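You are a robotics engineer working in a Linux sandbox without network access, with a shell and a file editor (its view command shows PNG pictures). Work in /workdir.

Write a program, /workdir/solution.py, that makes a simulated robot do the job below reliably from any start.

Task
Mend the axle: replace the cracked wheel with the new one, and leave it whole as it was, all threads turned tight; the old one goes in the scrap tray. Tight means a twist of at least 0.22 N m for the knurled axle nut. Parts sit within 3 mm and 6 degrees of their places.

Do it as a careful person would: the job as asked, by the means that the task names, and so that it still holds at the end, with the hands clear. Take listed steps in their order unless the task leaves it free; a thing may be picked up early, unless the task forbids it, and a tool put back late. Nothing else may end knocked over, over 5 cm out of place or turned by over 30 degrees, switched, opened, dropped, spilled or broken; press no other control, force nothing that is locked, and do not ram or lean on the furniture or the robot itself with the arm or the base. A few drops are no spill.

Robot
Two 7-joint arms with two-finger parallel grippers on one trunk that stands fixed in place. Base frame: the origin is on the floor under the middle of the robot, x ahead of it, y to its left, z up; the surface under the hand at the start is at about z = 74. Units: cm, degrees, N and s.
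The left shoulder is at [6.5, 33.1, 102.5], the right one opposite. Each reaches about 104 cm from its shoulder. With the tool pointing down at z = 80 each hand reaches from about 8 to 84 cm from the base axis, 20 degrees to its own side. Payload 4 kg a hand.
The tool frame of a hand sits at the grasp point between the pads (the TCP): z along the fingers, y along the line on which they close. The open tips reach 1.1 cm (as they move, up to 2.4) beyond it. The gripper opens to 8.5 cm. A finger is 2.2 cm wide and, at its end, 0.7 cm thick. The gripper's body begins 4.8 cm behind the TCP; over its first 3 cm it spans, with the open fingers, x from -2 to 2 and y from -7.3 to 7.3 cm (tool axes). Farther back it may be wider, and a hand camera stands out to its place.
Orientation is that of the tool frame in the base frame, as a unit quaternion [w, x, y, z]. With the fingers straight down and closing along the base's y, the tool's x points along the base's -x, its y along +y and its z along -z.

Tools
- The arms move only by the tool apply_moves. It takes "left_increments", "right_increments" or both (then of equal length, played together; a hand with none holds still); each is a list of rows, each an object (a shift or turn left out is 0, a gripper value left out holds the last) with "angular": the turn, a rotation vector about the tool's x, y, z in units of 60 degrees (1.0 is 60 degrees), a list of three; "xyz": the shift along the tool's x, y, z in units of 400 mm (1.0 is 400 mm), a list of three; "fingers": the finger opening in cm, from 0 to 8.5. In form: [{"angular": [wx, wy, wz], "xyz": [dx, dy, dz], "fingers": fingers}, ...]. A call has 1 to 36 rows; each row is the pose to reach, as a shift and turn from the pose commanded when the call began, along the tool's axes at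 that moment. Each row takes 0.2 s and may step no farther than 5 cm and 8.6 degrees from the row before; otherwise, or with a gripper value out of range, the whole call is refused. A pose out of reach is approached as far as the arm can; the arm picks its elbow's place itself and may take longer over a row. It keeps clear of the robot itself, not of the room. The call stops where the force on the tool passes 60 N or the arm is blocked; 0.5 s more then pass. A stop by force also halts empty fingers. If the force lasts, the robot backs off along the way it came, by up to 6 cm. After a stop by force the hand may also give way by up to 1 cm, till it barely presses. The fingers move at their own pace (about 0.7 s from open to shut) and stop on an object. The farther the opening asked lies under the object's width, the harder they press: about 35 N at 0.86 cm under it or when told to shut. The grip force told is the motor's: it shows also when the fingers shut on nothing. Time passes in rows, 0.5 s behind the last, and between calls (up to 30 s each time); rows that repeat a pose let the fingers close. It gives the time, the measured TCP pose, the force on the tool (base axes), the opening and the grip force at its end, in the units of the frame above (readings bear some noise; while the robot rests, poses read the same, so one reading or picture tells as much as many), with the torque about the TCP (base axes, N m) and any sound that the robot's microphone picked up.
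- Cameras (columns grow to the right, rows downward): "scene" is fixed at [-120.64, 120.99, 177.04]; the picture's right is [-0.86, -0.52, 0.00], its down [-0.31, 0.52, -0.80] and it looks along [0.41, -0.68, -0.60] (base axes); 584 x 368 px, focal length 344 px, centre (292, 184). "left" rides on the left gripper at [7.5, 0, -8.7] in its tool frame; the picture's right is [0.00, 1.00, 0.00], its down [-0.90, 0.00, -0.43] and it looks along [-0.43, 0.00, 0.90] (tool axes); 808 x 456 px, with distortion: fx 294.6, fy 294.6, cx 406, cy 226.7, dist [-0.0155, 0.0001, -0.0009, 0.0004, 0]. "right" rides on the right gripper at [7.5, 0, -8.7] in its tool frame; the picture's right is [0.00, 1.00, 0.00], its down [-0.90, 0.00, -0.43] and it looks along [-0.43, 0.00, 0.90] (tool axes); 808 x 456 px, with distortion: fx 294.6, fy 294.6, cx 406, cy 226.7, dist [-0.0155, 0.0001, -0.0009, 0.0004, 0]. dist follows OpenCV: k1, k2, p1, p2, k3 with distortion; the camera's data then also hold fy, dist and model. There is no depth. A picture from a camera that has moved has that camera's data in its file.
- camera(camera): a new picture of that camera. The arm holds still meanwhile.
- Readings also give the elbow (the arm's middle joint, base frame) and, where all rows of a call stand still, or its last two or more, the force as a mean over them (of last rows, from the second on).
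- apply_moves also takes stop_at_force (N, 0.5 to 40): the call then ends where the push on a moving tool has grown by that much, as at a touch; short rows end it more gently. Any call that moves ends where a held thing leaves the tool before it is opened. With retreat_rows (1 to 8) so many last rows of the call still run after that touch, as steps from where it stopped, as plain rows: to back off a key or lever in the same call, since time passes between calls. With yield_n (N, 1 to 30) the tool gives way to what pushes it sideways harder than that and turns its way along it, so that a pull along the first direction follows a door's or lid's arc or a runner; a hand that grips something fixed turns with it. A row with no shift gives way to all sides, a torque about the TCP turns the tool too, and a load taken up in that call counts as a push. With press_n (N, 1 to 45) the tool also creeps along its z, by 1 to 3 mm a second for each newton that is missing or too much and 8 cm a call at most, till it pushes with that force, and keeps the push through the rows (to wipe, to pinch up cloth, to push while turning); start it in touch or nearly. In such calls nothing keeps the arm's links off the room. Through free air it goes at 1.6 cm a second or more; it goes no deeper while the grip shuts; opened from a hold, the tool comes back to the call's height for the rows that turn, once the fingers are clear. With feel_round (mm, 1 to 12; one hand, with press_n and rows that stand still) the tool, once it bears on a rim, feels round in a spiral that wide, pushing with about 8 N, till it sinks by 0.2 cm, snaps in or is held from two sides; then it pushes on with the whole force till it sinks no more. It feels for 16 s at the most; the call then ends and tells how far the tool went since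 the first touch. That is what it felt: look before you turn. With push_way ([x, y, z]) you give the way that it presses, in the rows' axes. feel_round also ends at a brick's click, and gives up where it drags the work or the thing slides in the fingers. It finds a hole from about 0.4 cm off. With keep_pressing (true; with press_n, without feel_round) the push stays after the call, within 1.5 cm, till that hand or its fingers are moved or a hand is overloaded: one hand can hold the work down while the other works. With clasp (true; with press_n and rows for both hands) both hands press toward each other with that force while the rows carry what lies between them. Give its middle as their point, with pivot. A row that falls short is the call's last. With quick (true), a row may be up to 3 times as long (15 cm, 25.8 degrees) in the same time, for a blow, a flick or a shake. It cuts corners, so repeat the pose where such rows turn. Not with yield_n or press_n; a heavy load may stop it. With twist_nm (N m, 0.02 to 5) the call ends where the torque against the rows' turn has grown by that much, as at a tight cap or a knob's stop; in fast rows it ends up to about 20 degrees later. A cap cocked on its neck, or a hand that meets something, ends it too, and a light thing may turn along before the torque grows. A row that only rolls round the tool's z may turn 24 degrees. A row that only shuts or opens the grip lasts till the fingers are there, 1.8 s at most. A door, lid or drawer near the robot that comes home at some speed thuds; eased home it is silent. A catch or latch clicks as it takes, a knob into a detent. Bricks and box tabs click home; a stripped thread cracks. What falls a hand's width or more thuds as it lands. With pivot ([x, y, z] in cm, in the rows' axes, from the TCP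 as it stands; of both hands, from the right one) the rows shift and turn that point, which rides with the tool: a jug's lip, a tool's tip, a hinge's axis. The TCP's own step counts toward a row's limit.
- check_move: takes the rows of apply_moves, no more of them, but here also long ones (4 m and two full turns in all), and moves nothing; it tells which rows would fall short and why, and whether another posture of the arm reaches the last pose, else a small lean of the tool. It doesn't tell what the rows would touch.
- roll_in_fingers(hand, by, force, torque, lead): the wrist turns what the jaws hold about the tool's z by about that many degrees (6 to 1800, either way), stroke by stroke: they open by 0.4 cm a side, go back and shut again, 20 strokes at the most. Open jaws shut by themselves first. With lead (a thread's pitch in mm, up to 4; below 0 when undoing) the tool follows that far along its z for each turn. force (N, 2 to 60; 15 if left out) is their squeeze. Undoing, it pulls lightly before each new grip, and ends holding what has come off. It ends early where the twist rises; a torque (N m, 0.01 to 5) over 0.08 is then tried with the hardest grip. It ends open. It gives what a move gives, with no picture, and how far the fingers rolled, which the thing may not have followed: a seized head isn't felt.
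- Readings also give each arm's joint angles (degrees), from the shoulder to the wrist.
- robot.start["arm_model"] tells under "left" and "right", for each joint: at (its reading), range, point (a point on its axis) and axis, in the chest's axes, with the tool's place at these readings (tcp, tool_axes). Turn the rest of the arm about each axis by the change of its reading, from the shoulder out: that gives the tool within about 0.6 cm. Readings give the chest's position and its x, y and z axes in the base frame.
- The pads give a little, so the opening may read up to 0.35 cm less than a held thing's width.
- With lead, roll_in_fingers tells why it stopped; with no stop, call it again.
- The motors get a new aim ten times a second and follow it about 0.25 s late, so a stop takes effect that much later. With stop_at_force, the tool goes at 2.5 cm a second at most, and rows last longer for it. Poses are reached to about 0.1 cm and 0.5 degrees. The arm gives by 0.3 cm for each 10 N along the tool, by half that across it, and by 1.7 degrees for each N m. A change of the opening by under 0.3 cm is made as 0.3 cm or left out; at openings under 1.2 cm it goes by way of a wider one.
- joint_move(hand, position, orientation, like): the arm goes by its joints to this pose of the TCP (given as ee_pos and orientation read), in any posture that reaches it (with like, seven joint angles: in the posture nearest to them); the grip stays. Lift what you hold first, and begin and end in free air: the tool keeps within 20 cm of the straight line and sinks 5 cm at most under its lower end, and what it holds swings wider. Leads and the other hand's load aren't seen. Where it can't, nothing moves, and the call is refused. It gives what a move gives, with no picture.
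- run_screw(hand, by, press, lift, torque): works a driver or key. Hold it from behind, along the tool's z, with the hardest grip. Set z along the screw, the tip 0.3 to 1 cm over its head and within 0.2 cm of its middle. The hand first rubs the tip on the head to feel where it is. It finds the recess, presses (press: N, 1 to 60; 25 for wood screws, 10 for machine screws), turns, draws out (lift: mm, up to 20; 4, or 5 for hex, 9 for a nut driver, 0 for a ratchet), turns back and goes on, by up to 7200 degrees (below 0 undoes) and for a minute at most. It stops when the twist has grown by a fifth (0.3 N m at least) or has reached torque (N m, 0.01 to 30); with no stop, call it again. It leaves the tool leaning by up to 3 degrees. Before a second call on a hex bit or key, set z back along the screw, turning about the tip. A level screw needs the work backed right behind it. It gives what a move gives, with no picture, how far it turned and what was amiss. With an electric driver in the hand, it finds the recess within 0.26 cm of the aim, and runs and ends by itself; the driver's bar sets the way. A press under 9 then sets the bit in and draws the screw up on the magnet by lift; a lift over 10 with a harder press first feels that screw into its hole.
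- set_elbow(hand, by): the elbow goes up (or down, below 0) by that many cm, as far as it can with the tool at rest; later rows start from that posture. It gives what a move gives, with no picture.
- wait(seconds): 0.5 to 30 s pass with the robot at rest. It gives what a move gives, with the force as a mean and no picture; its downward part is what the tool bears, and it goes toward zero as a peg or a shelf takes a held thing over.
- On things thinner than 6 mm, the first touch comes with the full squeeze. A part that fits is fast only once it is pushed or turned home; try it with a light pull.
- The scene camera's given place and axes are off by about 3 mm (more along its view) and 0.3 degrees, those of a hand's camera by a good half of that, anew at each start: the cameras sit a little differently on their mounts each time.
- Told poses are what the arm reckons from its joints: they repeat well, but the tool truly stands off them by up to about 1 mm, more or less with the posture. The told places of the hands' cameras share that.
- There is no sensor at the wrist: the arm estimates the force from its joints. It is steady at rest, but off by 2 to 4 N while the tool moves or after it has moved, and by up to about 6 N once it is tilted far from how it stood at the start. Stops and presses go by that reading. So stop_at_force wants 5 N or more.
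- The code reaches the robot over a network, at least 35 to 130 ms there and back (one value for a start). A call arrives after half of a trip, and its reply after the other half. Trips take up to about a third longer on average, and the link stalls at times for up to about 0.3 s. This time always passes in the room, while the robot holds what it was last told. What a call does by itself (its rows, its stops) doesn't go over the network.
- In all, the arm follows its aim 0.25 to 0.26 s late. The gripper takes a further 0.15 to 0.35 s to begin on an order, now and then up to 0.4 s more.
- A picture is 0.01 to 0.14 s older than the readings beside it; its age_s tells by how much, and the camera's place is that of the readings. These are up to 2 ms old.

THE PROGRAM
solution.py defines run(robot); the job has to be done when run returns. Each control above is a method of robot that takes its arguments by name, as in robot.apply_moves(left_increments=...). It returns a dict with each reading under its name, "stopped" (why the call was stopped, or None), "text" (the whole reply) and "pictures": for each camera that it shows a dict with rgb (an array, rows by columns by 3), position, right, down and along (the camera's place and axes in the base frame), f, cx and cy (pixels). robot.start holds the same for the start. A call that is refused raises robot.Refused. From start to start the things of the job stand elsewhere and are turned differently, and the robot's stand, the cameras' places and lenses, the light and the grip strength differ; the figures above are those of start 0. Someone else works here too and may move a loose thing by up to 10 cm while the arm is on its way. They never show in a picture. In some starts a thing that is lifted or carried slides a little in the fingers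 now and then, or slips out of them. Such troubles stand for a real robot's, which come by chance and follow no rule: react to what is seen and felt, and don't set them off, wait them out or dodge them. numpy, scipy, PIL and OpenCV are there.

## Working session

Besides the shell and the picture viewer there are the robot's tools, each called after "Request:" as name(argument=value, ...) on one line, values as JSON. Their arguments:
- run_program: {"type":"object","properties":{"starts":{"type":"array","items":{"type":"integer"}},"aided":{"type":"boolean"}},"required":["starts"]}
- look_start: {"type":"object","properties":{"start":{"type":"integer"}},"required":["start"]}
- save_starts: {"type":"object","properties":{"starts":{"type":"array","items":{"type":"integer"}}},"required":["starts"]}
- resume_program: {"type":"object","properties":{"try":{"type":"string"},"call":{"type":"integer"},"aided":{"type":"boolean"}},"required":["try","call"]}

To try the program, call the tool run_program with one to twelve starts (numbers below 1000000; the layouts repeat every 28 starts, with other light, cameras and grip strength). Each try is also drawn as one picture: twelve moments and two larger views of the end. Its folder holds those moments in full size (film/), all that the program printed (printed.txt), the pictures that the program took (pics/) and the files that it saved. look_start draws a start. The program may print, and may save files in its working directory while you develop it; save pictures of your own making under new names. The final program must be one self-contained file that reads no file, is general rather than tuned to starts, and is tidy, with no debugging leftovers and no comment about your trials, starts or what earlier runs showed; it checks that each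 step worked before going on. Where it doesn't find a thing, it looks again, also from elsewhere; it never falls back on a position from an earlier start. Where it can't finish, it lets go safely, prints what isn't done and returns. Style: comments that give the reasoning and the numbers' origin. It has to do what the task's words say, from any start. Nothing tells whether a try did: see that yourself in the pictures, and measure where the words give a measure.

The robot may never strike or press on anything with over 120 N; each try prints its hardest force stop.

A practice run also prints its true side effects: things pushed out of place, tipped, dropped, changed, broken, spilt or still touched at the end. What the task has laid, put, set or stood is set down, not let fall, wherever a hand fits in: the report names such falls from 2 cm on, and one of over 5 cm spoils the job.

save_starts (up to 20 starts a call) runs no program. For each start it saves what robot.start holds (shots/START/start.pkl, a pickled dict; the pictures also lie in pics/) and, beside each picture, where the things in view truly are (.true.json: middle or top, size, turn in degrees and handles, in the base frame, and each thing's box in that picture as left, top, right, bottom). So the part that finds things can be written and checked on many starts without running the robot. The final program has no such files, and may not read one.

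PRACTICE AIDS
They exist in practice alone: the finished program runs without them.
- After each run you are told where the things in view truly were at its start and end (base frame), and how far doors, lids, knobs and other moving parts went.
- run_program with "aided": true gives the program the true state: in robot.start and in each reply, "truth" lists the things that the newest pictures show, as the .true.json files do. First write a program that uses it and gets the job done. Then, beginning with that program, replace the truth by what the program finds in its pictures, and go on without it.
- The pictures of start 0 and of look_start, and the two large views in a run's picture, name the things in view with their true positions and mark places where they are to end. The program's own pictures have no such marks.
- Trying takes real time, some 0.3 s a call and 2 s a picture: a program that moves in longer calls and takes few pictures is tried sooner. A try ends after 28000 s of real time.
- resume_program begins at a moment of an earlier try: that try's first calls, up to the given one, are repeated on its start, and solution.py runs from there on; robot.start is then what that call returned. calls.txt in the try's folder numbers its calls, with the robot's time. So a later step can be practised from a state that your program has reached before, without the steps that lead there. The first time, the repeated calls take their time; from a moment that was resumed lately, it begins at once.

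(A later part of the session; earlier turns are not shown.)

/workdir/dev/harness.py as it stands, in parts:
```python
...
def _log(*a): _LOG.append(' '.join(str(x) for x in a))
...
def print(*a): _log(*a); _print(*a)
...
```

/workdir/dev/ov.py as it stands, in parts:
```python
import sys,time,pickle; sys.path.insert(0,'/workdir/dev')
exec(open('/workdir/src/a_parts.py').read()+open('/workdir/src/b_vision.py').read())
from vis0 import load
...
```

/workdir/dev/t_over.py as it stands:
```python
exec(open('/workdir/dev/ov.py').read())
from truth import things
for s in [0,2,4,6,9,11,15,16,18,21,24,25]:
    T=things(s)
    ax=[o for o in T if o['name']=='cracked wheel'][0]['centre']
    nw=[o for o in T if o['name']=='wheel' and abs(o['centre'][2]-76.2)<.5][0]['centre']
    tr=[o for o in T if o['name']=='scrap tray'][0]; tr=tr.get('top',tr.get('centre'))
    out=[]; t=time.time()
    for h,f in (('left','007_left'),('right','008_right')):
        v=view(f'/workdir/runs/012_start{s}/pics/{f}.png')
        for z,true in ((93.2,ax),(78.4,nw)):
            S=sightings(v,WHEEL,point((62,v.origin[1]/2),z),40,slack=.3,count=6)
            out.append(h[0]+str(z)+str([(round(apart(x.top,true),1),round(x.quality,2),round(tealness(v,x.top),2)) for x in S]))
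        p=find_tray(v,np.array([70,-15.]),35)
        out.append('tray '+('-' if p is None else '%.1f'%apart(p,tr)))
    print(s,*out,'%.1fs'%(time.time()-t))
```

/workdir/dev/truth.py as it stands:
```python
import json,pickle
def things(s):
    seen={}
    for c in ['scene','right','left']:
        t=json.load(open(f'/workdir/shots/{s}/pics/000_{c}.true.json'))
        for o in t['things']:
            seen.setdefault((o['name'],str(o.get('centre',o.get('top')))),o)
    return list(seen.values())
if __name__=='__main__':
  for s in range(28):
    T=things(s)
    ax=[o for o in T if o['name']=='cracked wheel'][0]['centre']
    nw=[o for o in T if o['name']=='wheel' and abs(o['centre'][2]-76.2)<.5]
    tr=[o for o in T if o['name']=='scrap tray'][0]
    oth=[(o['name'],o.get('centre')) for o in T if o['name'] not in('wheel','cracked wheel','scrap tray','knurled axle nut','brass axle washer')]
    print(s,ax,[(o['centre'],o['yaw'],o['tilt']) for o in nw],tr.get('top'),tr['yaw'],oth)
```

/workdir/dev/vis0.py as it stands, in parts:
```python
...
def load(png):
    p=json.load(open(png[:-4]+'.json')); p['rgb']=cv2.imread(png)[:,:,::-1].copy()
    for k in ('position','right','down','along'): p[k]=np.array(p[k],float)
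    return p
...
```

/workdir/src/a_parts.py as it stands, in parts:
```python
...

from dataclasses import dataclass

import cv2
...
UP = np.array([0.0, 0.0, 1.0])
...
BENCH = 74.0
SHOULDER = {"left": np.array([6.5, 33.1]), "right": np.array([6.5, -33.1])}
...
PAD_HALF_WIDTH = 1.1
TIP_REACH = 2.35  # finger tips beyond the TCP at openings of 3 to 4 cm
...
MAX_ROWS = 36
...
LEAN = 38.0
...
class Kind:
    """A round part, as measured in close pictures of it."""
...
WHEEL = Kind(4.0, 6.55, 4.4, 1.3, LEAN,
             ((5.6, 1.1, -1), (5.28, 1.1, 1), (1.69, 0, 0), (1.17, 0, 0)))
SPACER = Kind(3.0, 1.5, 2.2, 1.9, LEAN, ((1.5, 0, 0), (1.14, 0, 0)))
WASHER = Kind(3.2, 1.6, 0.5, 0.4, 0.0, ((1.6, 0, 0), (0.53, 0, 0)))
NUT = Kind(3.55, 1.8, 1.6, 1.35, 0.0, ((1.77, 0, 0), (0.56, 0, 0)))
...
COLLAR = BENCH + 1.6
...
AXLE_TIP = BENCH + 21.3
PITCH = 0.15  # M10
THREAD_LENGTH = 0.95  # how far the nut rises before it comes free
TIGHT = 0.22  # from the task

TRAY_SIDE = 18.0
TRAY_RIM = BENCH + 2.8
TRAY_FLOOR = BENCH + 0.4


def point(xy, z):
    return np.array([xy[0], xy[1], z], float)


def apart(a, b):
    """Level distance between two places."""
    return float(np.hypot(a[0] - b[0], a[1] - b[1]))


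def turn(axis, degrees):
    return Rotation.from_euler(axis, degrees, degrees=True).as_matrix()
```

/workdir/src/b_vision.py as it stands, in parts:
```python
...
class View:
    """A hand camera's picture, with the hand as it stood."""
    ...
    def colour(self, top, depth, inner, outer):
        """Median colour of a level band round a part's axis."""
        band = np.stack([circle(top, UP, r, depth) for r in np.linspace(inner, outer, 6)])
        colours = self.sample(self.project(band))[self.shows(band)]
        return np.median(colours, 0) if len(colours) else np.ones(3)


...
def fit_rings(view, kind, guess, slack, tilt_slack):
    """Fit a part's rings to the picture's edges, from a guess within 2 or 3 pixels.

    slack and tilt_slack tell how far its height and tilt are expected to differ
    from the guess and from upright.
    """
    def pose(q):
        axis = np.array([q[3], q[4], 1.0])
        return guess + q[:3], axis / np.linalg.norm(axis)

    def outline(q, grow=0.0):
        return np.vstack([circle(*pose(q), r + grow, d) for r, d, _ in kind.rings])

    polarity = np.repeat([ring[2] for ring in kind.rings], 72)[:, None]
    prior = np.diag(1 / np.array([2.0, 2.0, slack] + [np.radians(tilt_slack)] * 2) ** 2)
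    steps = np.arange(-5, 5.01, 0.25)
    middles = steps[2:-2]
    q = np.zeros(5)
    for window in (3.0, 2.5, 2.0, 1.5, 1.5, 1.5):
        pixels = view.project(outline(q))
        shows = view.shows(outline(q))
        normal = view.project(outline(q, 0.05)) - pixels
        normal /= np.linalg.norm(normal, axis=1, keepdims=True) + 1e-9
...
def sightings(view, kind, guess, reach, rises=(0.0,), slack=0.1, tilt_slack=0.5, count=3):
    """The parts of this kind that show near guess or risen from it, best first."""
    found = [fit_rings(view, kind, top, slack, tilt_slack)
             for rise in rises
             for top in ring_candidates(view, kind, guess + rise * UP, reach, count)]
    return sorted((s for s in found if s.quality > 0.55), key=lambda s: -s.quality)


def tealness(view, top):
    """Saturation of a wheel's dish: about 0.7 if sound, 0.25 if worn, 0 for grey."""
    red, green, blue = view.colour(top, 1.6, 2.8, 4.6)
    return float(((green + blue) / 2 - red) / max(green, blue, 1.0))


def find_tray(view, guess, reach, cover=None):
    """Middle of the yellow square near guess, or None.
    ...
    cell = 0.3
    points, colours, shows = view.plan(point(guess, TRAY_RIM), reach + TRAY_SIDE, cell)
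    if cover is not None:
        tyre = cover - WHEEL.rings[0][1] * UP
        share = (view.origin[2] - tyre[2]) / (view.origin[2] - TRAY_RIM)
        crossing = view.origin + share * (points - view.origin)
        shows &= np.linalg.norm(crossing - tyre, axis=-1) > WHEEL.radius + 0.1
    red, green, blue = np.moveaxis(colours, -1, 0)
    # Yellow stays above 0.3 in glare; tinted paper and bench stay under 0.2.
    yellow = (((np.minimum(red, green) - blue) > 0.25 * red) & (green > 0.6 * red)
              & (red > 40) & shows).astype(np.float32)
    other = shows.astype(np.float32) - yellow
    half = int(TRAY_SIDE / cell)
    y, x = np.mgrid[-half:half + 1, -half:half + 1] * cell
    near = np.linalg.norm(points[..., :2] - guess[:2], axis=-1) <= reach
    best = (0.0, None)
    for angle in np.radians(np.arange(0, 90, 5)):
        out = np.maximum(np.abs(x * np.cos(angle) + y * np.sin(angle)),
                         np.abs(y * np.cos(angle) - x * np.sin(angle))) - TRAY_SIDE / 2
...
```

View /workdir/dev/a.png

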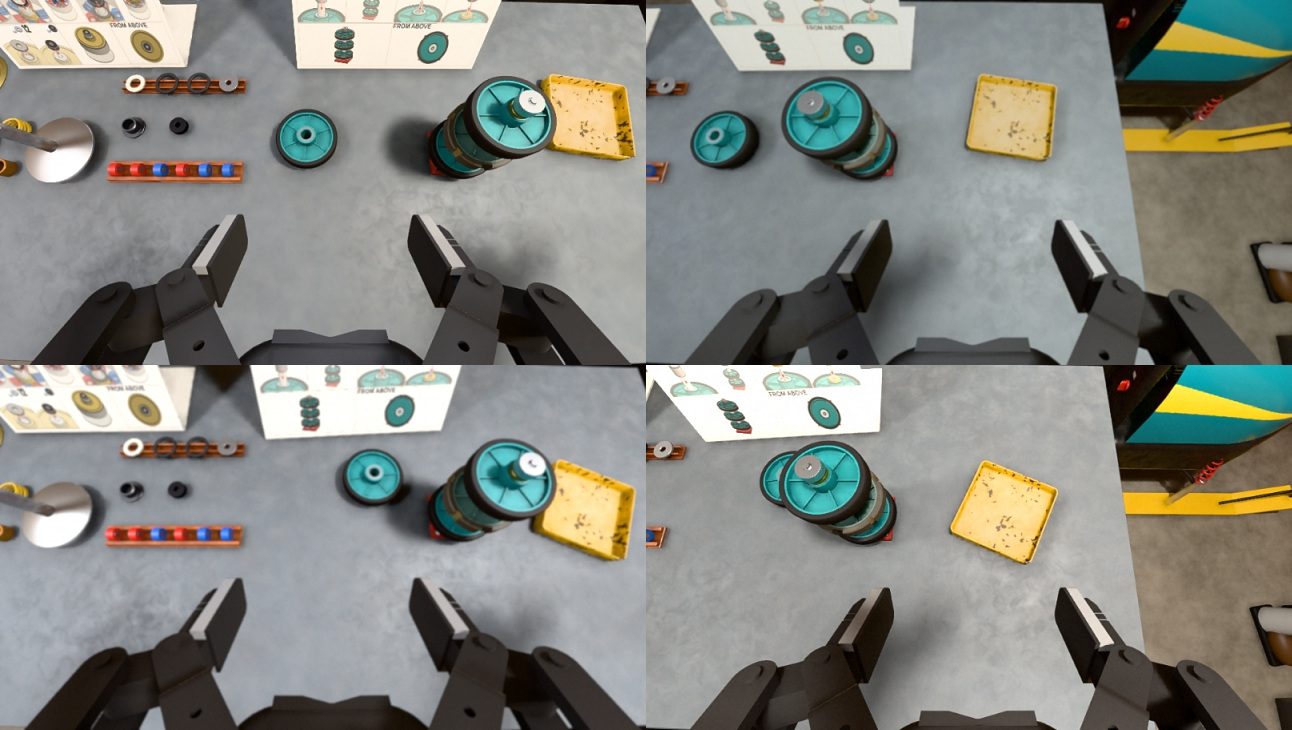

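```bash
cd /workdir; python3 - <<'EOF'
import re
a=open('src/a_parts.py').read()
a=a.replace("from dataclasses import dataclass\n","from dataclasses import dataclass, replace\n")
a=a.replace("""SPACER = Kind(""","""RIM = replace(WHEEL, rings=WHEEL.rings[:2])  # a wheel whose hub is hidden
SPACER = Kind(""")
a=a.replace("""TIGHT = 0.22  # from the task
""","""TIGHT = 0.22  # from the task
STACK = (("lowest wheel", WHEEL), ("lower spacer", SPACER), ("middle wheel", WHEEL),
         ("upper spacer", SPACER), ("top wheel", WHEEL), ("washer", WASHER), ("nut", NUT))

# At this height of the TCP a held wheel passes 1.5 cm over the axle's tip.
CRUISE = AXLE_TIP + 7.1
""")
open('src/a_parts.py','w').write(a)
b=open('src/b_vision.py').read()
b=b.replace("""    slack and tilt_slack tell how far its height and tilt are expected to differ
    from the guess and from upright.
""","""    slack (x, y, z) and tilt_slack tell how far its place and tilt are expected to
    differ from the guess and from upright.
""")
b=b.replace("np.array([2.0, 2.0, slack] + [np.radians(tilt_slack)] * 2)","np.array([*slack, *np.radians([tilt_slack] * 2)])")
b=b.replace("fit_rings(view, kind, top, slack, tilt_slack)\n             for rise","fit_rings(view, kind, top, (2.0, 2.0, slack), tilt_slack)\n             for rise")
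b=b.replace("""    # Yellow stays above 0.3 in glare; tinted paper and bench stay under 0.2.
    yellow = (((np.minimum(red, green) - blue) > 0.25 * red) & (green > 0.6 * red)
""","""    # The tray stays above 0.3 in glare; tinted paper and bench stay under 0.12.
    yellow = (((red + green) / 2 - blue > 0.2 * red) & (green > 0.6 * red)
""")
b=b.replace('''def tealness(view, top):
    """Saturation of a wheel's dish: about 0.7 if sound, 0.25 if worn, 0 for grey."""
    red, green, blue = view.colour(top, 1.6, 2.8, 4.6)
    return float(((green + blue) / 2 - red) / max(green, blue, 1.0))
''','''def sighting_on_axle(view, kind, lowest, highest):
    """The part of this kind that shows on the upright line from lowest to highest, or None."""
    # These steps move the rings by 2 or 3 pixels, which the fit can make up.
    found = [fit_rings(view, kind, point(lowest, z), (0.07, 0.07, 0.5), 2.0)
             for z in np.arange(lowest[2], highest + 0.1, 0.3 if kind.lean else 0.2)]
    best = max(found, key=lambda s: s.quality)
    return best if best.quality > 0.55 and apart(best.top, lowest) < 0.4 else None


def wear(view, top):
    """Above 0 for a worn wheel, whose teal has faded and whose black tyre has greyed."""
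    red, green, blue = view.colour(top, 1.6, 2.8, 4.6)
    teal = ((green + blue) / 2 - red) / max(green, blue, 1.0)
    grey = view.colour(top, 1.1, 5.8, 6.1)[1] / max(view.colour(top, 1.1, 5.38, 5.5)[1], 1.0)
    _log('wear',round(teal,2),round(grey,2))#DEV
    # teal is about 0.5 when sound and 0.15 when worn; grey is 0.3 and 0.7.
    return float(grey - teal - 0.2)
''')
open('src/b_vision.py','w').write(b)
EOF
cat > src/c_hand.py <<'EOF'


# ---------------------------------------------------------------- moving


class Setback(Exception):
    """A step went wrong in a way that a fresh look and another try may mend."""


class Halt(Exception):
    """The job can't go on."""


def attitude(azimuth, lean=0.0, roll=0.0):
    """Tool axes: fingers down and leaning toward azimuth, with the camera on that side."""
    return turn("z", azimuth) @ turn("y", -lean) @ np.diag([1.0, -1.0, -1.0]) @ turn("z", roll)


def row(shift=(0, 0, 0), swing=(0, 0, 0), **fingers):
    """A row of apply_moves from cm and degrees."""
    return {"xyz": [float(s) / 40 for s in shift],
            "angular": [float(s) / 60 for s in swing], **fingers}


class Hand:
    """One arm, its latest readings, and where a part sits or is to sit in its fingers."""

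    def __init__(self, robot, side):
        self.robot = robot
        self.side = side
        self.outward = 1 if side == "left" else -1
        # The camera's true place less its told one, in tool axes, for each lean.
        self.trim = {0.0: np.zeros(3), LEAN: np.zeros(3)}
        self.holding = False
        self.expect(WHEEL)
        self.read(robot.start)

    def expect(self, kind):
        """Assume the ideal hold of this kind: the pads' lowest point on its axis."""
        self.kind = kind
        self.lean = kind.lean
        lowest = np.array([-PAD_HALF_WIDTH if kind.lean else 0.0, 0.0, TIP_REACH])
        self.hold = lowest + kind.bite * attitude(0, kind.lean).T @ UP

    @property
    def top(self):
        """The middle of the held part's top."""
        return self.position + self.axes @ self.hold

    def read(self, reply):
        def reading(name):
            return np.array(reply[f"{self.side}_{name}"], float)

        self.position = reading("ee_pos")
        self.axes = Rotation.from_quat(np.roll(reading("orientation"), -1)).as_matrix()
        self.opening = float(reading("gripper_width"))
        self.force = reading("ft_force")
        self.torque = reading("torque")
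        self.stopped = reply.get("stopped")

    def play(self, rows, **options):
        self.read(self.robot.apply_moves(**{f"{self.side}_increments": rows}, **options))
        if self.holding and self.opening < self.kind.width - 0.5:
            self.holding = False
            raise Setback("it slipped out of the fingers")

    def look(self):
        picture = self.robot.camera(camera=self.side)["pictures"][self.side]
        return View(picture, self.axes, self.opening, self.trim[self.kind.lean])

    def facing(self, place, roll=0.0):
        """The attitude for work at a place, which holds the part upright."""
        x, y = place[:2] - SHOULDER[self.side]
        # A leaning hand in line with its forearm locks the wrist, so it points a little
        # aside, except near full reach, where the forearm is level.
        aside = np.interp(np.hypot(x, y), [80, 88], [20, 0]) if self.kind.lean else 0.0
        return attitude(np.degrees(np.arctan2(y, x)) + self.outward * aside, self.lean, roll)

    def go(self, position, axes=None, **fingers):
        """Through free air in a straight line, easing in and out."""
        shift = self.axes.T @ (position - self.position)
        swing = np.zeros(3) if axes is None else np.degrees(
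            Rotation.from_matrix(self.axes.T @ axes).as_rotvec())
        # The eased path peaks at 1.5 times its mean speed; a row may be 5 cm and 8.6 degrees.
        count = int(1.5 * max(np.linalg.norm(shift) / 4.8, np.linalg.norm(swing) / 8.3)) + 2
        times = np.arange(1, count + 1) / count
        self.play([row(shift * s, swing * s, **fingers) for s in times ** 2 * (3 - 2 * times)])
        if self.stopped or np.linalg.norm(position - self.position) > 1.0:
            raise Setback(f"the {self.side} arm fell short: {self.stopped or 'out of reach'}")

    def bring(self, top, axes=None, **fingers):
        """Like go, for the held part's top."""
        self.go(top - (self.axes if axes is None else axes) @ self.hold, axes, **fingers)

    def rise(self):
        if self.position[2] < CRUISE - 0.5:
            self.go(point(self.position, CRUISE))

    def settle(self, top):
        """Take out the millimetre by which the joints' friction leaves a move short."""
        for _ in range(2):
            if np.linalg.norm(top - self.top) < 0.06:
                return
            self.play([row(self.axes.T @ (top - self.top))] * 2)

    def feel_to(self, top, force=6.0, step=0.4):
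        """Bring the held part's top there slowly, or till it touches. Gives the way left."""
        for _ in range(4):
            way = self.axes.T @ (top - self.top)
            length = np.linalg.norm(way)
            count = min(int(length / step) + 1, MAX_ROWS)
            self.play([row(way * k / count) for k in range(1, count + 1)], stop_at_force=force)
            left = float(np.linalg.norm(top - self.top))
            # The force reading wanders by some newtons on the way: a real touch repeats.
            if not self.stopped or left < 0.5 or length - left < 0.3:
                break
        return left

    def roll(self, degrees, **fingers):
        """Set the fingers, then roll the wrist; shut fingers follow the thread's lead."""
        count = int(np.ceil(abs(degrees) / 20))
        lead = fingers.pop("lead", 0.0)
        self.play([row(**fingers)] + [row((0, 0, lead * k / count), (0, 0, degrees * k / count))
                                      for k in range(1, count + 1)])
        if self.stopped:
            raise Setback(f"the wrist was stopped: {self.stopped}")

    @property
    def gap(self):
        """An opening that passes the part by 8 mm a side."""
        return self.kind.width + 1.6

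    def shut(self):
        self.play([row(fingers=0.0)])

    def release(self):
        self.holding = False
        self.play([row(fingers=self.gap)])

    def gauge(self, view):
        """Measure how the part sits in the fingers, since it may have slid or pivoted."""
        # Only a wheel is large enough to tell its distance and tilt well.
        slack, tilt_slack = (0.5, 5.0) if self.kind is WHEEL else (0.1, 2.0)
        seen = sightings(view, self.kind, self.top, 1.5, (0.0, -0.5), slack, tilt_slack)
        _log('gauge',np.round(self.top,2),[(np.round(s.top,2).tolist(),round(s.quality,2),round(s.tilt,1)) for s in seen])#DEV
        if not seen:
            raise Setback("it doesn't show in the fingers as it should")
        self.hold = self.axes.T @ (seen[0].top - self.position)
        x, _, z = self.axes.T @ seen[0].axis
        self.lean = float(np.degrees(np.arctan2(x, -z)))
        if abs(self.lean - self.kind.lean) > 7.0:
            raise Setback("it has tipped in the fingers")
EOF
cat > src/d_job.py <<'EOF'


# ---------------------------------------------------------------- the job

# Places of the left TCP for a wide view, mirrored for the right one.
LOOKOUTS = ((42, 25, 112), (52, 18, 116), (36, 38, 112), (34, 18, 122))
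REST = (28, 50, 115)  # out of the other arm's way
STROKE = 110.0  # the wrist rolls this far to either side before the elbow has to swing


@dataclass(eq=False)
class Part:
    name: str
    kind: Kind
    seat: float  # height of its top when it sits on the axle
    top: np.ndarray  # where it was last seen or left


class Job:
    def __init__(self, robot):
        self.left, self.right = Hand(robot, "left"), Hand(robot, "right")
        self.near = self.far = self.axle = self.tray = self.spare = None
        self.stack = []
        self.view = None

    # ------------------------------------------------------------ getting about

    def rest(self, hand):
        place = np.array(REST) * (1, hand.outward, 1)
        if apart(hand.position, place) > 2:
            hand.rise()
            hand.go(place, attitude(40 * hand.outward))

    def call_up(self, hand):
        """Make room for this hand."""
        self.rest(self.right if hand is self.left else self.left)

    def travel(self, hand, top, roll=0.0):
        """Bring the hand's hold to top, over everything on the bench unless it is close by."""
        axes = hand.facing(top, roll)
        fingers = {} if hand.holding else {"fingers": hand.gap}
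        goal = top - axes @ hand.hold
        if apart(hand.position, goal) > 3 or np.trace(hand.axes.T @ axes) < 2.9:
            hand.rise()
            if goal[2] < CRUISE - 1:
                hand.go(point(goal, CRUISE), axes, **fingers)
        if np.linalg.norm(goal - hand.position) > 0.2 or np.trace(hand.axes.T @ axes) < 2.999:
            hand.go(goal, axes, **fingers)

    def over_axle(self, kind):
        """The top of a part that clears the axle's tip by 1.5 cm."""
        return point(self.axle, AXLE_TIP + 1.5 + kind.height)

    def on_axle(self, top):
        return apart(top, self.axle) < 0.7

    # ------------------------------------------------------------ finding things

    def survey(self):
        """Find the axle, the spare and the tray."""
        for hand in (self.left, self.right):
            # Half of the half turn that brings the camera to the front, the way the wrist can go.
            lookout = np.array(LOOKOUTS[0]) * (1, hand.outward, 1)
            hand.go((hand.position + lookout) / 2, attitude(0, 0, 90 * hand.outward))
            hand.go(lookout, attitude(0, LEAN))
        seats = COLLAR + np.cumsum([kind.height for _, kind in STACK])
        stacks, wheels = [], []
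        for lookout in LOOKOUTS:
            for hand in (self.left, self.right):
                if lookout is not LOOKOUTS[0]:
                    hand.go(np.array(lookout) * (1, hand.outward, 1))
                view = hand.look()
                ahead = (62.0, 12.0 * hand.outward)
                stacks += sightings(view, RIM, point(ahead, seats[-3]), 40, slack=0.3, count=6)
                wheels += sightings(view, WHEEL, point(ahead, BENCH + WHEEL.height), 40, count=6)
                if hand is self.right and self.tray is None:
                    self.tray = find_tray(view, np.array(ahead), 40)
            stacks.sort(key=lambda s: -s.quality)
            _log('survey',[(np.round(s.top,1).tolist(),round(s.quality,2)) for s in stacks+wheels],self.tray)#DEV
            # The stack's lowest wheel looks much like one on the bench.
            loose = [s for s in wheels if stacks and apart(s.top, stacks[0].top) > 11]
            if loose and self.tray is not None:
                break
        else:
            raise Halt("the axle, the spare wheel or the tray isn't to be seen")
        self.axle = stacks[0].top[:2]
        self.stack = [Part(name, kind, seat, None) for (name, kind), seat in zip(STACK, seats)]
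        self.spare = Part("new wheel", WHEEL, np.nan, max(loose, key=lambda s: s.quality).top)
        self.near, self.far = sorted((self.left, self.right),
                                     key=lambda hand: apart(SHOULDER[hand.side], self.axle))

    def sight_top_wheel(self, hand, roll=0.0):
        """The top wheel as the hand's camera sees it from close above, and the hand's axes."""
        for lift in (0.0, 2.0, 4.0):
            goal = self.over_axle(hand.kind) + lift * UP
            if self.on_axle(hand.top):
                hand.bring(goal, hand.facing(goal, roll))
            else:
                self.travel(hand, goal, roll)
            seen = sightings(hand.look(), RIM, point(self.axle, self.stack[-3].seat), 3, slack=1.0)
            _log('sight',[(np.round(s.top,2).tolist(),round(s.quality,2)) for s in seen])#DEV
            if seen:
                return seen[0].top, hand.axes
        raise Halt("the top wheel doesn't show from close by")

    def calibrate(self):
        """Fix the axle's place, and how far each camera sits off its told place.

        An error of the camera's place rolls with the wrist and the axle doesn't, so
        three views with different rolls tell the two apart.
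        """
        leaning = {}
        for hand in (self.far, self.near):
            self.call_up(hand)
            leaning[hand] = self.sight_top_wheel(hand)
            self.axle = leaning[hand][0][:2]
        self.near.expect(NUT)
        views = [self.sight_top_wheel(self.near, roll) for roll in (-STROKE, 0.0, STROKE)]
        height = self.stack[-3].seat
        terms = np.vstack([np.hstack([np.eye(3)[:, :2], -axes]) for _, axes in views])
        values = np.concatenate([top - height * UP for top, _ in views])
        solved = np.linalg.lstsq(terms, values, rcond=None)[0]
        _log('calib',solved.round(3),(terms@solved-values).round(2))#DEV
        self.axle, self.near.trim[0.0] = solved[:2], solved[2:]
        for hand, (top, axes) in leaning.items():
            hand.trim[LEAN] = axes.T @ (point(self.axle, height) - top)
            _log('trim',hand.side,hand.trim[LEAN].round(2))#DEV
        for part in self.stack:
            part.top = point(self.axle, part.seat)

    def others(self, part):
        """The other parts that lie about."""
        return [other for other in {*self.stack, self.spare}
                if other is not part and not self.on_axle(other.top)]

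    def spot(self, view, part, reach):
        """The best sighting of a part on the bench that isn't some other part, or None."""
        slack, tilt_slack = (0.5, 4.0) if part.kind is WHEEL else (0.05, 0.5)
        guess = point(part.top, BENCH + part.kind.height)
        found = sightings(view, part.kind, guess, reach, (0.0,), slack, tilt_slack, count=6)
        _log('spot',part.name,[(np.round(s.top,2).tolist(),round(s.quality,2),round(s.tilt,1)) for s in found])#DEV
        for seen in found:
            if (seen.quality > 0.65 and apart(seen.top, self.axle) > 3
                    and all(apart(seen.top, other.top) > 2 for other in self.others(part))):
                return seen
        return None

    def search(self, hand, part):
        """Look for a part from high above its last place, then from around it."""
        for offset in ((-6, 0), (-16, 10), (-16, -10), (2, 16), (2, -16)):
            self.travel(hand, point(part.top[:2] + offset, CRUISE))
            seen = self.spot(hand.look(), part, 28)
            if seen:
                return seen
        raise Halt(f"the {part.name} isn't to be seen")

    def locate(self, hand, part):
        """Hover over a part with open fingers and see where it is now."""
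        hand.expect(part.kind)
        if self.on_axle(part.top):
            self.travel(hand, self.over_axle(part.kind))
            # From above a spacer looks like the hub that it stands on; touch tells them apart.
            if part.kind is SPACER:
                return
            self.view = hand.look()
            seen = sighting_on_axle(self.view, part.kind, point(self.axle, part.seat),
                                    AXLE_TIP + part.kind.height)
            _log('on axle',part.name,seen and (seen.top.round(2),round(seen.quality,2),round(seen.tilt,1)))#DEV
            if seen:
                part.top = point(self.axle, seen.top[2])
                return
            part.top = self.search(hand, part).top
        for _ in range(4):
            self.travel(hand, part.top + 5 * UP)
            self.view = hand.look()
            seen = self.spot(self.view, part, 12) or self.search(hand, part)
            moved = apart(seen.top, part.top)
            part.top = seen.top
            if moved < 1.5 and apart(hand.top, part.top) < 2:
                return
        raise Setback("it isn't where it was seen")

    def free_place(self, hand, part):
        """A place on the bare bench before the axle, with room for the hand round it."""
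        x, y = np.meshgrid(np.arange(-34.0, -5.0), np.arange(-30.0, 31.0))
        places = self.axle + np.stack([x.ravel(), y.ravel()], 1)

        def distance(place):
            return np.linalg.norm(places - place[:2], axis=1)

        def crowding(place, room):
            return np.maximum(0.0, room - distance(place))

        # A leaning hand has its wrist 19 cm nearer to the shoulder than an upright one.
        nearest = 50 if part.kind.lean else 38
        cost = (0.2 * distance(self.axle) + 3 * crowding(self.axle, 21)
                + 2 * crowding(SHOULDER[hand.side], nearest)
                + np.maximum(0.0, distance(SHOULDER[hand.side]) - nearest - 22)
                + crowding(self.tray, TRAY_SIDE + part.kind.radius))
        for other in self.others(part):
            room = part.kind.radius + other.kind.radius
            cost += 3 * crowding(other.top, room + 5) + 0.5 * crowding(other.top, room + 11)
        return places[np.argmin(cost)]

    # ------------------------------------------------------------ handling parts

    def grip(self, hand, part):
        """Lower the open fingers round a part and shut them."""
        top = part.top.copy()
        for _ in range(3):
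            if hand.feel_to(top, 8.0, 0.5) > 0.5:
                raise Setback("something is in the fingers' way")
            hand.settle(top)
            hand.shut()
            error = hand.opening - part.kind.width
            if abs(error) < 0.3:
                hand.holding = True
                return
            hand.release()
            if part.kind is not WASHER:
                break
            # The washer is 5 mm thin: too wide is the hub under it, too narrow is above it.
            top[2] += 0.12 * np.sign(error)
        raise Setback("the fingers missed it")

    def take(self, hand, part):
        if part.kind is NUT and self.on_axle(part.top):
            self.undo_nut(hand, part)
            return
        self.grip(hand, part)
        if self.on_axle(part.top):
            if hand.feel_to(point(hand.top, self.over_axle(part.kind)[2]), 15.0, 0.5) > 1.0:
                raise Setback("it jams on the axle")

    def set_down(self, hand, part, floor):
        """Lower the held part straight onto a floor and let go of it."""
        # Aiming 2 mm low makes sure of the touch; a part that has slid touches early.
        if hand.feel_to(point(hand.top, floor + part.kind.height - 0.2), step=0.3) > 1.5:
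            raise Setback("something lies under it")
        part.top = point(hand.top, floor + part.kind.height)
        hand.release()

    def park(self, hand, part):
        self.travel(hand, point(self.free_place(hand, part), BENCH + part.kind.height + 2.5))
        self.set_down(hand, part, BENCH)

    def scrap(self, hand, part):
        """Set the held wheel down in the tray."""
        # Sideways first and then ahead, since the leaflet stands behind the axle.
        corner = (min(self.axle[0], self.tray[0]), self.tray[1])
        self.travel(hand, point(corner, BENCH + 2 * WHEEL.height + 1.5))
        for _ in range(4):
            # Just over the rim, the tray shows all round the wheel.
            hand.bring(point(self.tray, TRAY_RIM + WHEEL.height + 1.5), hand.facing(self.tray))
            view = hand.look()
            hand.gauge(view)
            tray = find_tray(view, self.tray, 14, cover=hand.top)
            _log('tray',tray)#DEV
            if tray is None:
                raise Setback("the tray isn't where it was")
            moved, self.tray = apart(tray, self.tray), tray
            if moved < 3:
                hand.bring(point(self.tray, hand.top[2]), hand.facing(self.tray))
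                self.set_down(hand, part, TRAY_FLOOR)
                return
        raise Setback("the tray doesn't stay put")

    def thread_on(self, hand, part):
        """Slide the held part down the axle onto its seat, or the nut onto the thread's start."""
        kind = part.kind
        rest = part.seat + (THREAD_LENGTH if kind is NUT else 0.0)
        above = point(self.axle, AXLE_TIP + kind.height + 0.6)
        self.travel(hand, self.over_axle(kind))
        for _ in range(3):
            hand.gauge(hand.look())
            hand.bring(above, hand.facing(self.axle))
            hand.settle(above)
            left = hand.feel_to(point(hand.top, rest - 0.2), step=0.4 if kind.lean else 0.2)
            if left > 0.5:
                hand.play([row()] * 2, press_n=8, feel_round=3, push_way=list(hand.axes.T @ -UP))
                left = hand.feel_to(point(hand.top, rest - 0.2), step=0.3)
            if left < 0.5:
                part.top = point(self.axle, rest)
                return
            hand.feel_to(point(hand.top, self.over_axle(kind)[2]), 15.0)
        raise Setback("it doesn't go onto the axle")

    def mount(self, hand, part):
        self.thread_on(hand, part)
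        if part.kind is NUT:
            self.tighten_nut(hand, part)
        hand.release()

    def recover(self, hand, part, lost):
        """After a setback: end with empty fingers, clear of the bench."""
        low = hand.top[2] - part.kind.height < AXLE_TIP
        if hand.holding and self.on_axle(hand.top) and low:
            hand.feel_to(point(hand.top, part.seat))
            part.top = point(self.axle, hand.top[2])
        elif hand.holding:
            self.park(hand, part)
        elif lost:
            part.top = (point(self.axle, part.seat) if self.on_axle(hand.top)
                        else point(hand.top, BENCH + part.kind.height))
        hand.release()
        hand.rise()

    def move(self, hand, part, deliver, arrived):
        """Take a part and deliver it, until a look shows that it has arrived."""
        self.call_up(hand)
        for _ in range(6):
            taken = False
            try:
                self.locate(hand, part)
                if arrived(part):
                    return
                taken = True
                self.take(hand, part)
                deliver(hand, part)
            except Setback as setback:
                print(f"{part.name}: {setback}")
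                self.recover(hand, part, taken)
        raise Halt(f"the {part.name} couldn't be put in its place")

    def parked(self, part):
        return apart(part.top, self.axle) > 14 and part.top[2] < BENCH + part.kind.height + 1

    def scrapped(self, part):
        return (apart(part.top, self.tray) < 3.5
                and part.top[2] < TRAY_FLOOR + part.kind.height + 0.5)

    def seated(self, part):
        return self.on_axle(part.top) and abs(part.top[2] - part.seat) < 0.3

    # ------------------------------------------------------------ the nut

    def undo_nut(self, hand, nut):
        """Unscrew the nut and lift it off the axle."""
        hand.bring(hand.top, hand.facing(self.axle, STROKE))
        self.grip(hand, nut)
        hand.holding = False
        # Two strokes more than the thread needs, as its height is known to a millimetre only.
        to_rise = max(0.0, nut.seat + THREAD_LENGTH - nut.top[2])
        lead = PITCH * 2 * STROKE / 360
        for stroke in range(int(to_rise / lead) + 2):
            if stroke:
                hand.roll(2 * STROKE, fingers=hand.gap - 0.6)
            hand.roll(-2 * STROKE, fingers=0.0, lead=-lead if stroke * lead < to_rise else 0.0)
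        hand.holding = True
        if hand.feel_to(point(hand.top, self.over_axle(NUT)[2]), 7.0, 0.2) > 1.0:
            hand.holding = False
            raise Setback("it is still on the thread")

    def twist(self, hand):
        """Turn the gripped nut on till the fingers slip, and give the torque that they then bear."""
        hand.roll(40.0, fingers=0.0)
        loaded = [hand.torque[2]]
        for _ in range(2):#DEV
            hand.play([row()]); loaded.append(hand.torque[2])#DEV
        hand.play([row(fingers=hand.gap - 0.6)])
        free = [hand.torque[2]]
        for _ in range(2):#DEV
            hand.play([row()]); free.append(hand.torque[2])#DEV
        hand.roll(-40.0, fingers=hand.gap - 0.6)
        _log('twist',loaded,free)#DEV
        return np.mean(loaded) - np.mean(free)

    def tighten_nut(self, hand, nut):
        """Screw the nut down from the thread's start and turn it tight."""
        hand.holding = False
        lead = PITCH * 2 * STROKE / 360
        hand.roll(STROKE, fingers=0.0, lead=lead / 2)
        hand.release()
        top = nut.top - lead / 2 * UP
        hand.expect(NUT)
        hand.settle(top)
        for stroke in range(int(THREAD_LENGTH / lead) + 1):
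            hand.roll(-2 * STROKE, fingers=hand.gap - 0.6)
            hand.roll(2 * STROKE, fingers=0.0, lead=lead if top[2] - stroke * lead > nut.seat else 0.0)
        hand.roll(-STROKE, fingers=hand.gap - 0.6)
        for _ in range(4):
            twist = np.mean([self.twist(hand) for _ in range(2)])
            print(f"nut: twist {twist:.2f} N m")
            if twist >= TIGHT:
                nut.top = point(self.axle, nut.seat)
                return
            hand.roll(-STROKE, fingers=hand.gap - 0.6)
            hand.roll(2 * STROKE, fingers=0.0)
            hand.roll(-STROKE, fingers=hand.gap - 0.6)
        raise Halt("the nut doesn't turn tight")

    # ------------------------------------------------------------ all in order

    def mend(self):
        self.survey()
        self.calibrate()
        removed = []
        for part in self.stack[:1:-1]:
            if part.kind is WHEEL:
                self.locate(self.near, part)
                if wear(self.view, part.top) > 0:
                    break
            self.move(self.near, part, self.park, self.parked)
            removed.append(part)
        else:
            raise Halt("neither of the wheels within reach is cracked")
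        self.move(self.right, part, self.scrap, self.scrapped)
        self.spare.seat = part.seat
        self.move(self.left, self.spare, self.mount, self.seated)
        for part in reversed(removed):
            self.move(self.near, part, self.mount, self.seated)


def run(robot):
    job = Job(robot)
    try:
        job.mend()
        print("The axle is mended.")
    except (Halt, Setback, robot.Refused) as reason:
        print(f"Not done: {reason}")
    for hand in (job.left, job.right):
        job.rest(hand)
EOF
cat > build.sh <<'EOF'
#!/bin/bash
# ./build.sh dev|final
cd /workdir
if [ "$1" = dev ]; then cat src/a_parts.py src/b_vision.py src/c_hand.py src/d_job.py $2 dev/harness.py > solution.py
else cat src/a_parts.py src/b_vision.py src/c_hand.py src/d_job.py | grep -v '#DEV' > solution.py; fi
python3 -m py_compile solution.py && wc -l solution.py
EOF
chmod +x build.sh; ./build.sh dev
sed -i 's#^exec(open.*#_log=lambda *a:None\nexec("".join(open("/workdir/src/"+f).read() for f in ("a_parts.py","b_vision.py","c_hand.py","d_job.py")))#' dev/ov.py
sed -i 's/,round(tealness(v,x.top),2)//; s/S=sightings(v,WHEEL,/S=sightings(v,RIM if z>90 else WHEEL,/; s/np.array(\[70,-15.\]),35/np.array([62,-12.]),40/' dev/t_over.py; python3 dev/t_over.py
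cat > dev/t_spots.py <<'EOF'
exec(open('/workdir/dev/ov.py').read())
from truth import things
class R: pass
for s in range(28):
    T=things(s); r=R(); r.start=pickle.load(open(f'/workdir/shots/{s}/start.pkl','rb'))
    j=Job(r)
    j.axle=np.array([o for o in T if o['name']=='cracked wheel'][0]['centre'][:2])
    j.spare=Part('s',WHEEL,0,np.array([o for o in T if o['name']=='wheel' and abs(o['centre'][2]-76.2)<.5][0]['centre']))
    tr=[o for o in T if o['name']=='scrap tray'][0]; j.tray=np.array(tr.get('top',tr.get('centre')))
    j.stack=[Part(n,k,0,point(j.axle,0)) for n,k in STACK]
    h=min((j.left,j.right),key=lambda h:apart(SHOULDER[h.side],j.axle))
    out=[]
    for p in j.stack[:2:-1]:
        p.top=point(j.free_place(h,p),0); out.append('%s a%d s%d'%(p.top[:2].astype(int).tolist(),apart(p.top,j.axle),apart(p.top,SHOULDER[h.side])))
    print(s,h.side,j.axle,j.spare.top[:2],out)
EOF
python3 dev/t_spots.py
```

```text
923 solution.py
0 l93.2[(0.3, 1.0)] l78.4[(0.3, 0.81)] tray 0.7 r93.2[(0.0, 0.9)] r78.4[] tray 0.7 2.5s
2 l93.2[(0.3, 0.86)] l78.4[(0.4, 0.86)] tray 4.4 r93.2[(0.3, 0.97)] r78.4[(0.3, 0.63)] tray 0.5 2.4s
4 l93.2[(0.1, 1.0)] l78.4[(0.1, 1.0)] tray 1.3 r93.2[(0.2, 0.92)] r78.4[] tray 0.0 2.4s
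6 l93.2[(0.1, 0.95)] l78.4[(0.1, 0.85)] tray 0.5 r93.2[(0.2, 0.97)] r78.4[] tray 1.0 2.4s
9 l93.2[(0.2, 0.9)] l78.4[(0.3, 0.95)] tray 8.9 r93.2[(0.2, 1.0)] r78.4[(0.2, 0.78)] tray 0.4 2.6s
11 l93.2[(0.1, 0.88)] l78.4[(0.2, 0.9)] tray 1.6 r93.2[(0.2, 0.99)] r78.4[(0.3, 0.72)] tray 0.3 2.8s
15 l93.2[(0.4, 0.88)] l78.4[(0.2, 0.66)] tray 0.5 r93.2[(0.2, 0.99)] r78.4[] tray 0.5 2.6s
16 l93.2[(0.2, 1.0)] l78.4[(0.2, 0.9)] tray 0.8 r93.2[(0.3, 0.87)] r78.4[] tray 0.4 2.3s
18 l93.2[(0.0, 0.86)] l78.4[(0.1, 0.93)] tray - r93.2[(0.2, 0.96)] r78.4[(0.2, 0.92)] tray 0.4 2.0s
21 l93.2[(0.2, 0.81)] l78.4[(0.3, 0.7)] tray - r93.2[(0.3, 1.0)] r78.4[(0.5, 0.89)] tray 0.4 2.1s
24 l93.2[(0.5, 0.98)] l78.4[(0.5, 0.89)] tray 1.9 r93.2[(0.7, 0.72)] r78.4[] tray 1.9 2.5s
25 l93.2[(0.2, 0.93)] l78.4[(0.4, 0.72)] tray - r93.2[(0.2, 0.9)] r78.4[] tray 0.2 2.6s
0 left [60. 17.] [50.6 36.4] ['[51, -2] a21 s56', '[40, 10] a21 s40', '[33, -10] a38 s50', '[54, -13] a30 s66']
1 left [65. 12.] [60.7 36.9] ['[44, 12] a21 s43', '[50, -3] a21 s56', '[32, -10] a39 s50', '[49, -17] a33 s65']
2 right [65. -8.] [68.9 26. ] ['[44, -8] a21 s45', '[56, -27] a21 s49', '[51, 10] a22 s61', '[59, -38] a30 s52']
3 right [65. -8.] [60.  12.7] ['[44, -8] a21 s45', '[56, -27] a21 s49', '[36, 10] a34 s52', '[50, 22] a33 s70']
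4 left [60.  7.] [47.9 26.7] ['[39, 7] a21 s41', '[45, -8] a21 s56', '[26, -13] a39 s50', '[46, -22] a32 s67']
5 left [60.  7.] [58.9 31.5] ['[39, 7] a21 s41', '[45, -8] a21 s56', '[54, -21] a28 s71', '[31, -11] a34 s50']
6 right [60. -3.] [62.6 29. ] ['[39, -3] a21 s44', '[51, -22] a21 s45', '[42, 16] a26 s60', '[26, 13] a37 s50']
7 left [65. 12.] [69.7 29. ] ['[44, 12] a21 s43', '[50, -3] a21 s56', '[58, -17] a29 s71', '[56, 42] a31 s50']
8 left [65.  2.] [62.2 21.2] ['[44, 2] a21 s48', '[46, -12] a23 s59', '[35, -28] a42 s67', '[32, -10] a35 s50']
9 right [ 60. -13.] [63.6  9.3] ['[39, -13] a21 s38', '[49, -31] a21 s42', '[39, 7] a29 s51', '[53, 17] a30 s68']
10 right [60. -3.] [60.2 16.1] ['[39, -3] a21 s44', '[51, -22] a21 s45', '[36, 16] a30 s57', '[46, 27] a33 s71']
11 right [ 60. -13.] [64.9 15.4] ['[39, -13] a21 s38', '[51, -32] a21 s44', '[43, 6] a25 s53', '[26, 15] a44 s51']
12 left [65.  2.] [60.3 26.4] ['[44, 2] a21 s48', '[46, -12] a23 s59', '[35, -28] a42 s67', '[56, -19] a22 s71']
13 left [65. 12.] [62.5 31.2] ['[44, 12] a21 s43', '[50, -3] a21 s56', '[32, -10] a39 s50', '[59, -14] a26 s70']
14 left [60.  7.] [62.6 27.2] ['[39, 7] a21 s41', '[45, -8] a21 s56', '[54, -21] a28 s71', '[31, -11] a34 s50']
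15 right [60. -3.] [68.4 14.6] ['[39, -3] a21 s44', '[45, -18] a21 s41', '[44, 16] a24 s61', '[26, 13] a37 s50']
16 left [60. 17.] [57.  32.4] ['[51, -2] a21 s56', '[40, 10] a21 s40', '[33, -10] a38 s50', '[54, -13] a30 s66']
17 left [65.  2.] [74.2 22.3] ['[44, 2] a21 s48', '[54, 20] a21 s49', '[54, -16] a21 s68', '[36, -10] a31 s52']
18 right [65. -8.] [55.8  9.8] ['[44, -8] a21 s45', '[48, -22] a22 s42', '[32, 10] a37 s50', '[47, 22] a34 s68']
19 left [60.  7.] [72.9 26.4] ['[39, 7] a21 s41', '[51, 26] a21 s45', '[45, -11] a23 s58', '[26, -13] a39 s50']
20 right [60. -3.] [65.4 33.2] ['[39, -3] a21 s44', '[51, -22] a21 s45', '[49, 15] a21 s64', '[30, 11] a33 s49']
21 right [ 60. -13.] [66.9 21. ] ['[39, -13] a21 s38', '[51, 6] a21 s59', '[32, 10] a36 s50', '[49, 17] a31 s65']
22 left [65.  2.] [64.5 26.7] ['[44, 2] a21 s48', '[48, 16] a22 s44', '[47, -17] a26 s64', '[31, -11] a36 s50']
23 left [60.  2.] [61.3 25.9] ['[39, 2] a21 s44', '[44, -12] a21 s58', '[26, -18] a39 s54', '[44, -26] a32 s69']
24 left [70. 27.] [60.3 45.3] ['[49, 27] a21 s42', '[61, 8] a21 s60', '[44, -1] a38 s50', '[53, 14] a21 s50']
25 left [65.  2.] [76.6 25.7] ['[44, 2] a21 s48', '[56, 21] a21 s50', '[47, -17] a26 s64', '[58, 32] a30 s51']
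26 right [60. -3.] [63.8 33.2] ['[39, -3] a21 s44', '[51, -22] a21 s45', '[48, 15] a21 s63', '[29, 12] a34 s50']
27 left [60.  2.] [59.8 20.1] ['[39, 2] a21 s44', '[44, -12] a21 s58', '[26, -18] a39 s54', '[54, -21] a23 s71']
```

```bash
cd /workdir; python3 - <<'EOF'
d=open('src/d_job.py').read()
old=d[d.index("        # A leaning hand has its wrist 19 cm"):d.index("        return places[np.argmin(cost)]")]
new='''        # A leaning hand has its wrist 19 cm nearer to the shoulder than an upright one, so
        # the upright parts go close by. Neither arm should reach far across the trunk.
        shoulder = SHOULDER[hand.side]
        nearest, farthest = (47, 68) if part.kind.lean else (33, 42)
        across = hand.outward * (shoulder[1] - places[:, 1]) - (places[:, 0] - shoulder[0])
        cost = (0.2 * distance(self.axle) + 3 * crowding(self.axle, 20)
                + 2 * crowding(shoulder, nearest) + np.maximum(0.0, distance(shoulder) - farthest)
                + 0.5 * np.maximum(0.0, across) + crowding(self.tray, TRAY_SIDE + part.kind.radius))
        for other in self.others(part):
            room = part.kind.radius + other.kind.radius
            cost += 3 * crowding(other.top, room + 6) + 0.3 * crowding(other.top, room + 10)
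'''
d=d.replace(old,new).replace("np.arange(-34.0, -5.0)","np.arange(-32.0, -5.0)")
open('src/d_job.py','w').write(d)
c=open('src/c_hand.py').read()
c=c.replace('''        # A leaning hand in line with its forearm locks the wrist, so it points a little
        # aside, except near full reach, where the forearm is level.
        aside = np.interp(np.hypot(x, y), [80, 88], [20, 0]) if self.kind.lean else 0.0
''','''        # A leaning hand in line with its forearm locks the wrist, so it points a little
        # aside: more where the elbow would fold up, and not at all near full reach.
        aside = np.interp(np.hypot(x, y), [40, 50, 80, 88], [40, 20, 20, 0]) * self.kind.lean / LEAN
''')
open('src/c_hand.py','w').write(c)
EOF
python3 dev/t_spots.py; ./build.sh dev
```

```text
0 left [60. 17.] [50.6 36.4] ['[40, 17] a20 s37', '[37, 4] a26 s42', '[54, -3] a20 s59', '[40, -5] a29 s50']
1 left [65. 12.] [60.7 36.9] ['[46, 19] a20 s41', '[39, 7] a26 s41', '[52, -4] a20 s58', '[38, -2] a30 s47']
2 right [65. -8.] [68.9 26. ] ['[45, -17] a21 s41', '[38, -6] a27 s41', '[53, 8] a20 s62', '[56, -26] a20 s50']
3 right [65. -8.] [60.  12.7] ['[45, -17] a21 s41', '[38, -6] a27 s41', '[54, -28] a22 s47', '[47, 1] a20 s52']
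4 left [60.  7.] [47.9 26.7] ['[40, 8] a20 s41', '[35, 16] a26 s33', '[48, -9] a20 s59', '[35, -4] a27 s46']
5 left [60.  7.] [58.9 31.5] ['[44, 19] a20 s40', '[39, 7] a21 s41', '[51, -11] a20 s62', '[40, -2] a21 s48']
6 right [60. -3.] [62.6 29. ] ['[44, -15] a20 s41', '[36, -4] a24 s41', '[47, 12] a19 s60', '[53, -22] a20 s47']
7 left [65. 12.] [69.7 29. ] ['[46, 19] a20 s41', '[39, 7] a26 s41', '[56, -6] a20 s63', '[54, 29] a20 s47']
8 left [65.  2.] [62.2 21.2] ['[43, 13] a24 s41', '[45, 27] a32 s38', '[46, -5] a20 s54', '[53, 32] a32 s46']
9 right [ 60. -13.] [63.6  9.3] ['[48, -29] a20 s41', '[40, -13] a20 s39', '[42, 2] a23 s49', '[50, 14] a28 s64']
10 right [60. -3.] [60.2 16.1] ['[44, -15] a20 s41', '[36, -4] a24 s41', '[54, -30] a27 s47', '[42, 6] a20 s52']
11 right [ 60. -13.] [64.9 15.4] ['[48, -29] a20 s41', '[40, -13] a20 s39', '[46, 2] a20 s52', '[54, -41] a28 s48']
12 left [65.  2.] [60.3 26.4] ['[43, 13] a24 s41', '[36, 4] a29 s41', '[49, -10] a20 s60', '[45, 4] a20 s48']
13 left [65. 12.] [62.5 31.2] ['[46, 19] a20 s41', '[39, 7] a26 s41', '[54, -5] a20 s60', '[53, 42] a32 s47']
14 left [60.  7.] [62.6 27.2] ['[44, 19] a20 s40', '[39, 7] a21 s41', '[51, -11] a20 s62', '[40, -2] a21 s48']
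15 right [60. -3.] [68.4 14.6] ['[44, -15] a20 s41', '[36, -4] a24 s41', '[46, 11] a19 s59', '[52, -21] a19 s47']
16 left [60. 17.] [57.  32.4] ['[40, 17] a20 s37', '[40, 30] a23 s33', '[51, -1] a20 s56', '[52, 47] a31 s47']
17 left [65.  2.] [74.2 22.3] ['[43, 13] a24 s41', '[48, 26] a29 s42', '[47, -7] a20 s56', '[56, 20] a20 s51']
18 right [65. -8.] [55.8  9.8] ['[45, -17] a21 s41', '[38, -6] a27 s41', '[36, 8] a33 s50', '[46, -2] a19 s50']
19 left [60.  7.] [72.9 26.4] ['[44, 19] a20 s40', '[39, 7] a21 s41', '[46, -8] a20 s57', '[54, 27] a20 s47']
20 right [60. -3.] [65.4 33.2] ['[44, -15] a20 s41', '[36, -4] a24 s41', '[54, -30] a27 s47', '[54, 16] a19 s68']
21 right [ 60. -13.] [66.9 21. ] ['[44, -25] a20 s38', '[40, -12] a20 s39', '[49, 4] a20 s56', '[53, -43] a30 s47']
22 left [65.  2.] [64.5 26.7] ['[43, 13] a24 s41', '[46, 26] a30 s40', '[47, -7] a20 s56', '[53, 18] a20 s48']
23 left [60.  2.] [61.3 25.9] ['[42, 11] a20 s41', '[43, 24] a27 s37', '[42, -7] a20 s53', '[52, -17] a20 s67']
24 left [70. 27.] [60.3 45.3] ['[48, 27] a22 s41', '[44, 14] a29 s42', '[63, 8] a20 s61', '[46, 1] a35 s50']
25 left [65.  2.] [76.6 25.7] ['[43, 13] a24 s41', '[48, 26] a29 s42', '[47, -7] a20 s56', '[59, 21] a19 s53']
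26 right [60. -3.] [63.8 33.2] ['[44, -15] a20 s41', '[36, -4] a24 s41', '[51, 15] a20 s65', '[54, -23] a20 s48']
27 left [60.  2.] [59.8 20.1] ['[42, 11] a20 s41', '[42, 24] a28 s36', '[53, -17] a20 s68', '[40, 0] a20 s47']
925 solution.py
```

Request:
run_program(starts=[0], aided=true)

```text
start 0: the program ran to its end; ended at 671 s after 306 calls; force stops 0; side effects: none; picture: runs/013_start0/film.png
truly, at the start (base frame, cm): wheel middle [60.0, 17.0, 77.8], turned -90.0 degrees; wheel middle [50.6, 36.4, 76.2], turned 62.0 degrees; wheel middle [60.0, 17.0, 91.0], turned -90.0 degrees; brass axle washer middle [60.0, 17.0, 93.4], turned -90.0 degrees; knurled axle nut middle [60.0, 17.0, 94.5], turned -90.0 degrees; cracked wheel middle [60.0, 17.0, 84.4], turned -90.0 degrees; scrap tray top [81.0, -13.6, 74.4], turned -117.0 degrees
truly, at the end (base frame, cm): wheel middle [60.0, 17.0, 77.8], turned -90.0 degrees; axle spacer middle [60.0, 17.0, 81.1], turned -90.0 degrees; wheel middle [60.0, 17.0, 84.4], turned 30.0 degrees; wheel middle [60.0, 17.1, 90.9], turned -92.0 degrees; brass axle washer middle [60.0, 17.1, 93.4], turned -91.0 degrees; knurled axle nut middle [60.0, 17.0, 94.4], turned -163.0 degrees; cracked wheel middle [81.1, -13.6, 76.6], turned -118.0 degrees
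nut: twist -0.02 N m
nut: twist 0.03 N m
nut: twist 0.14 N m
nut: twist 0.04 N m
Not done: the nut doesn't turn tight
calls 306 real 333
```

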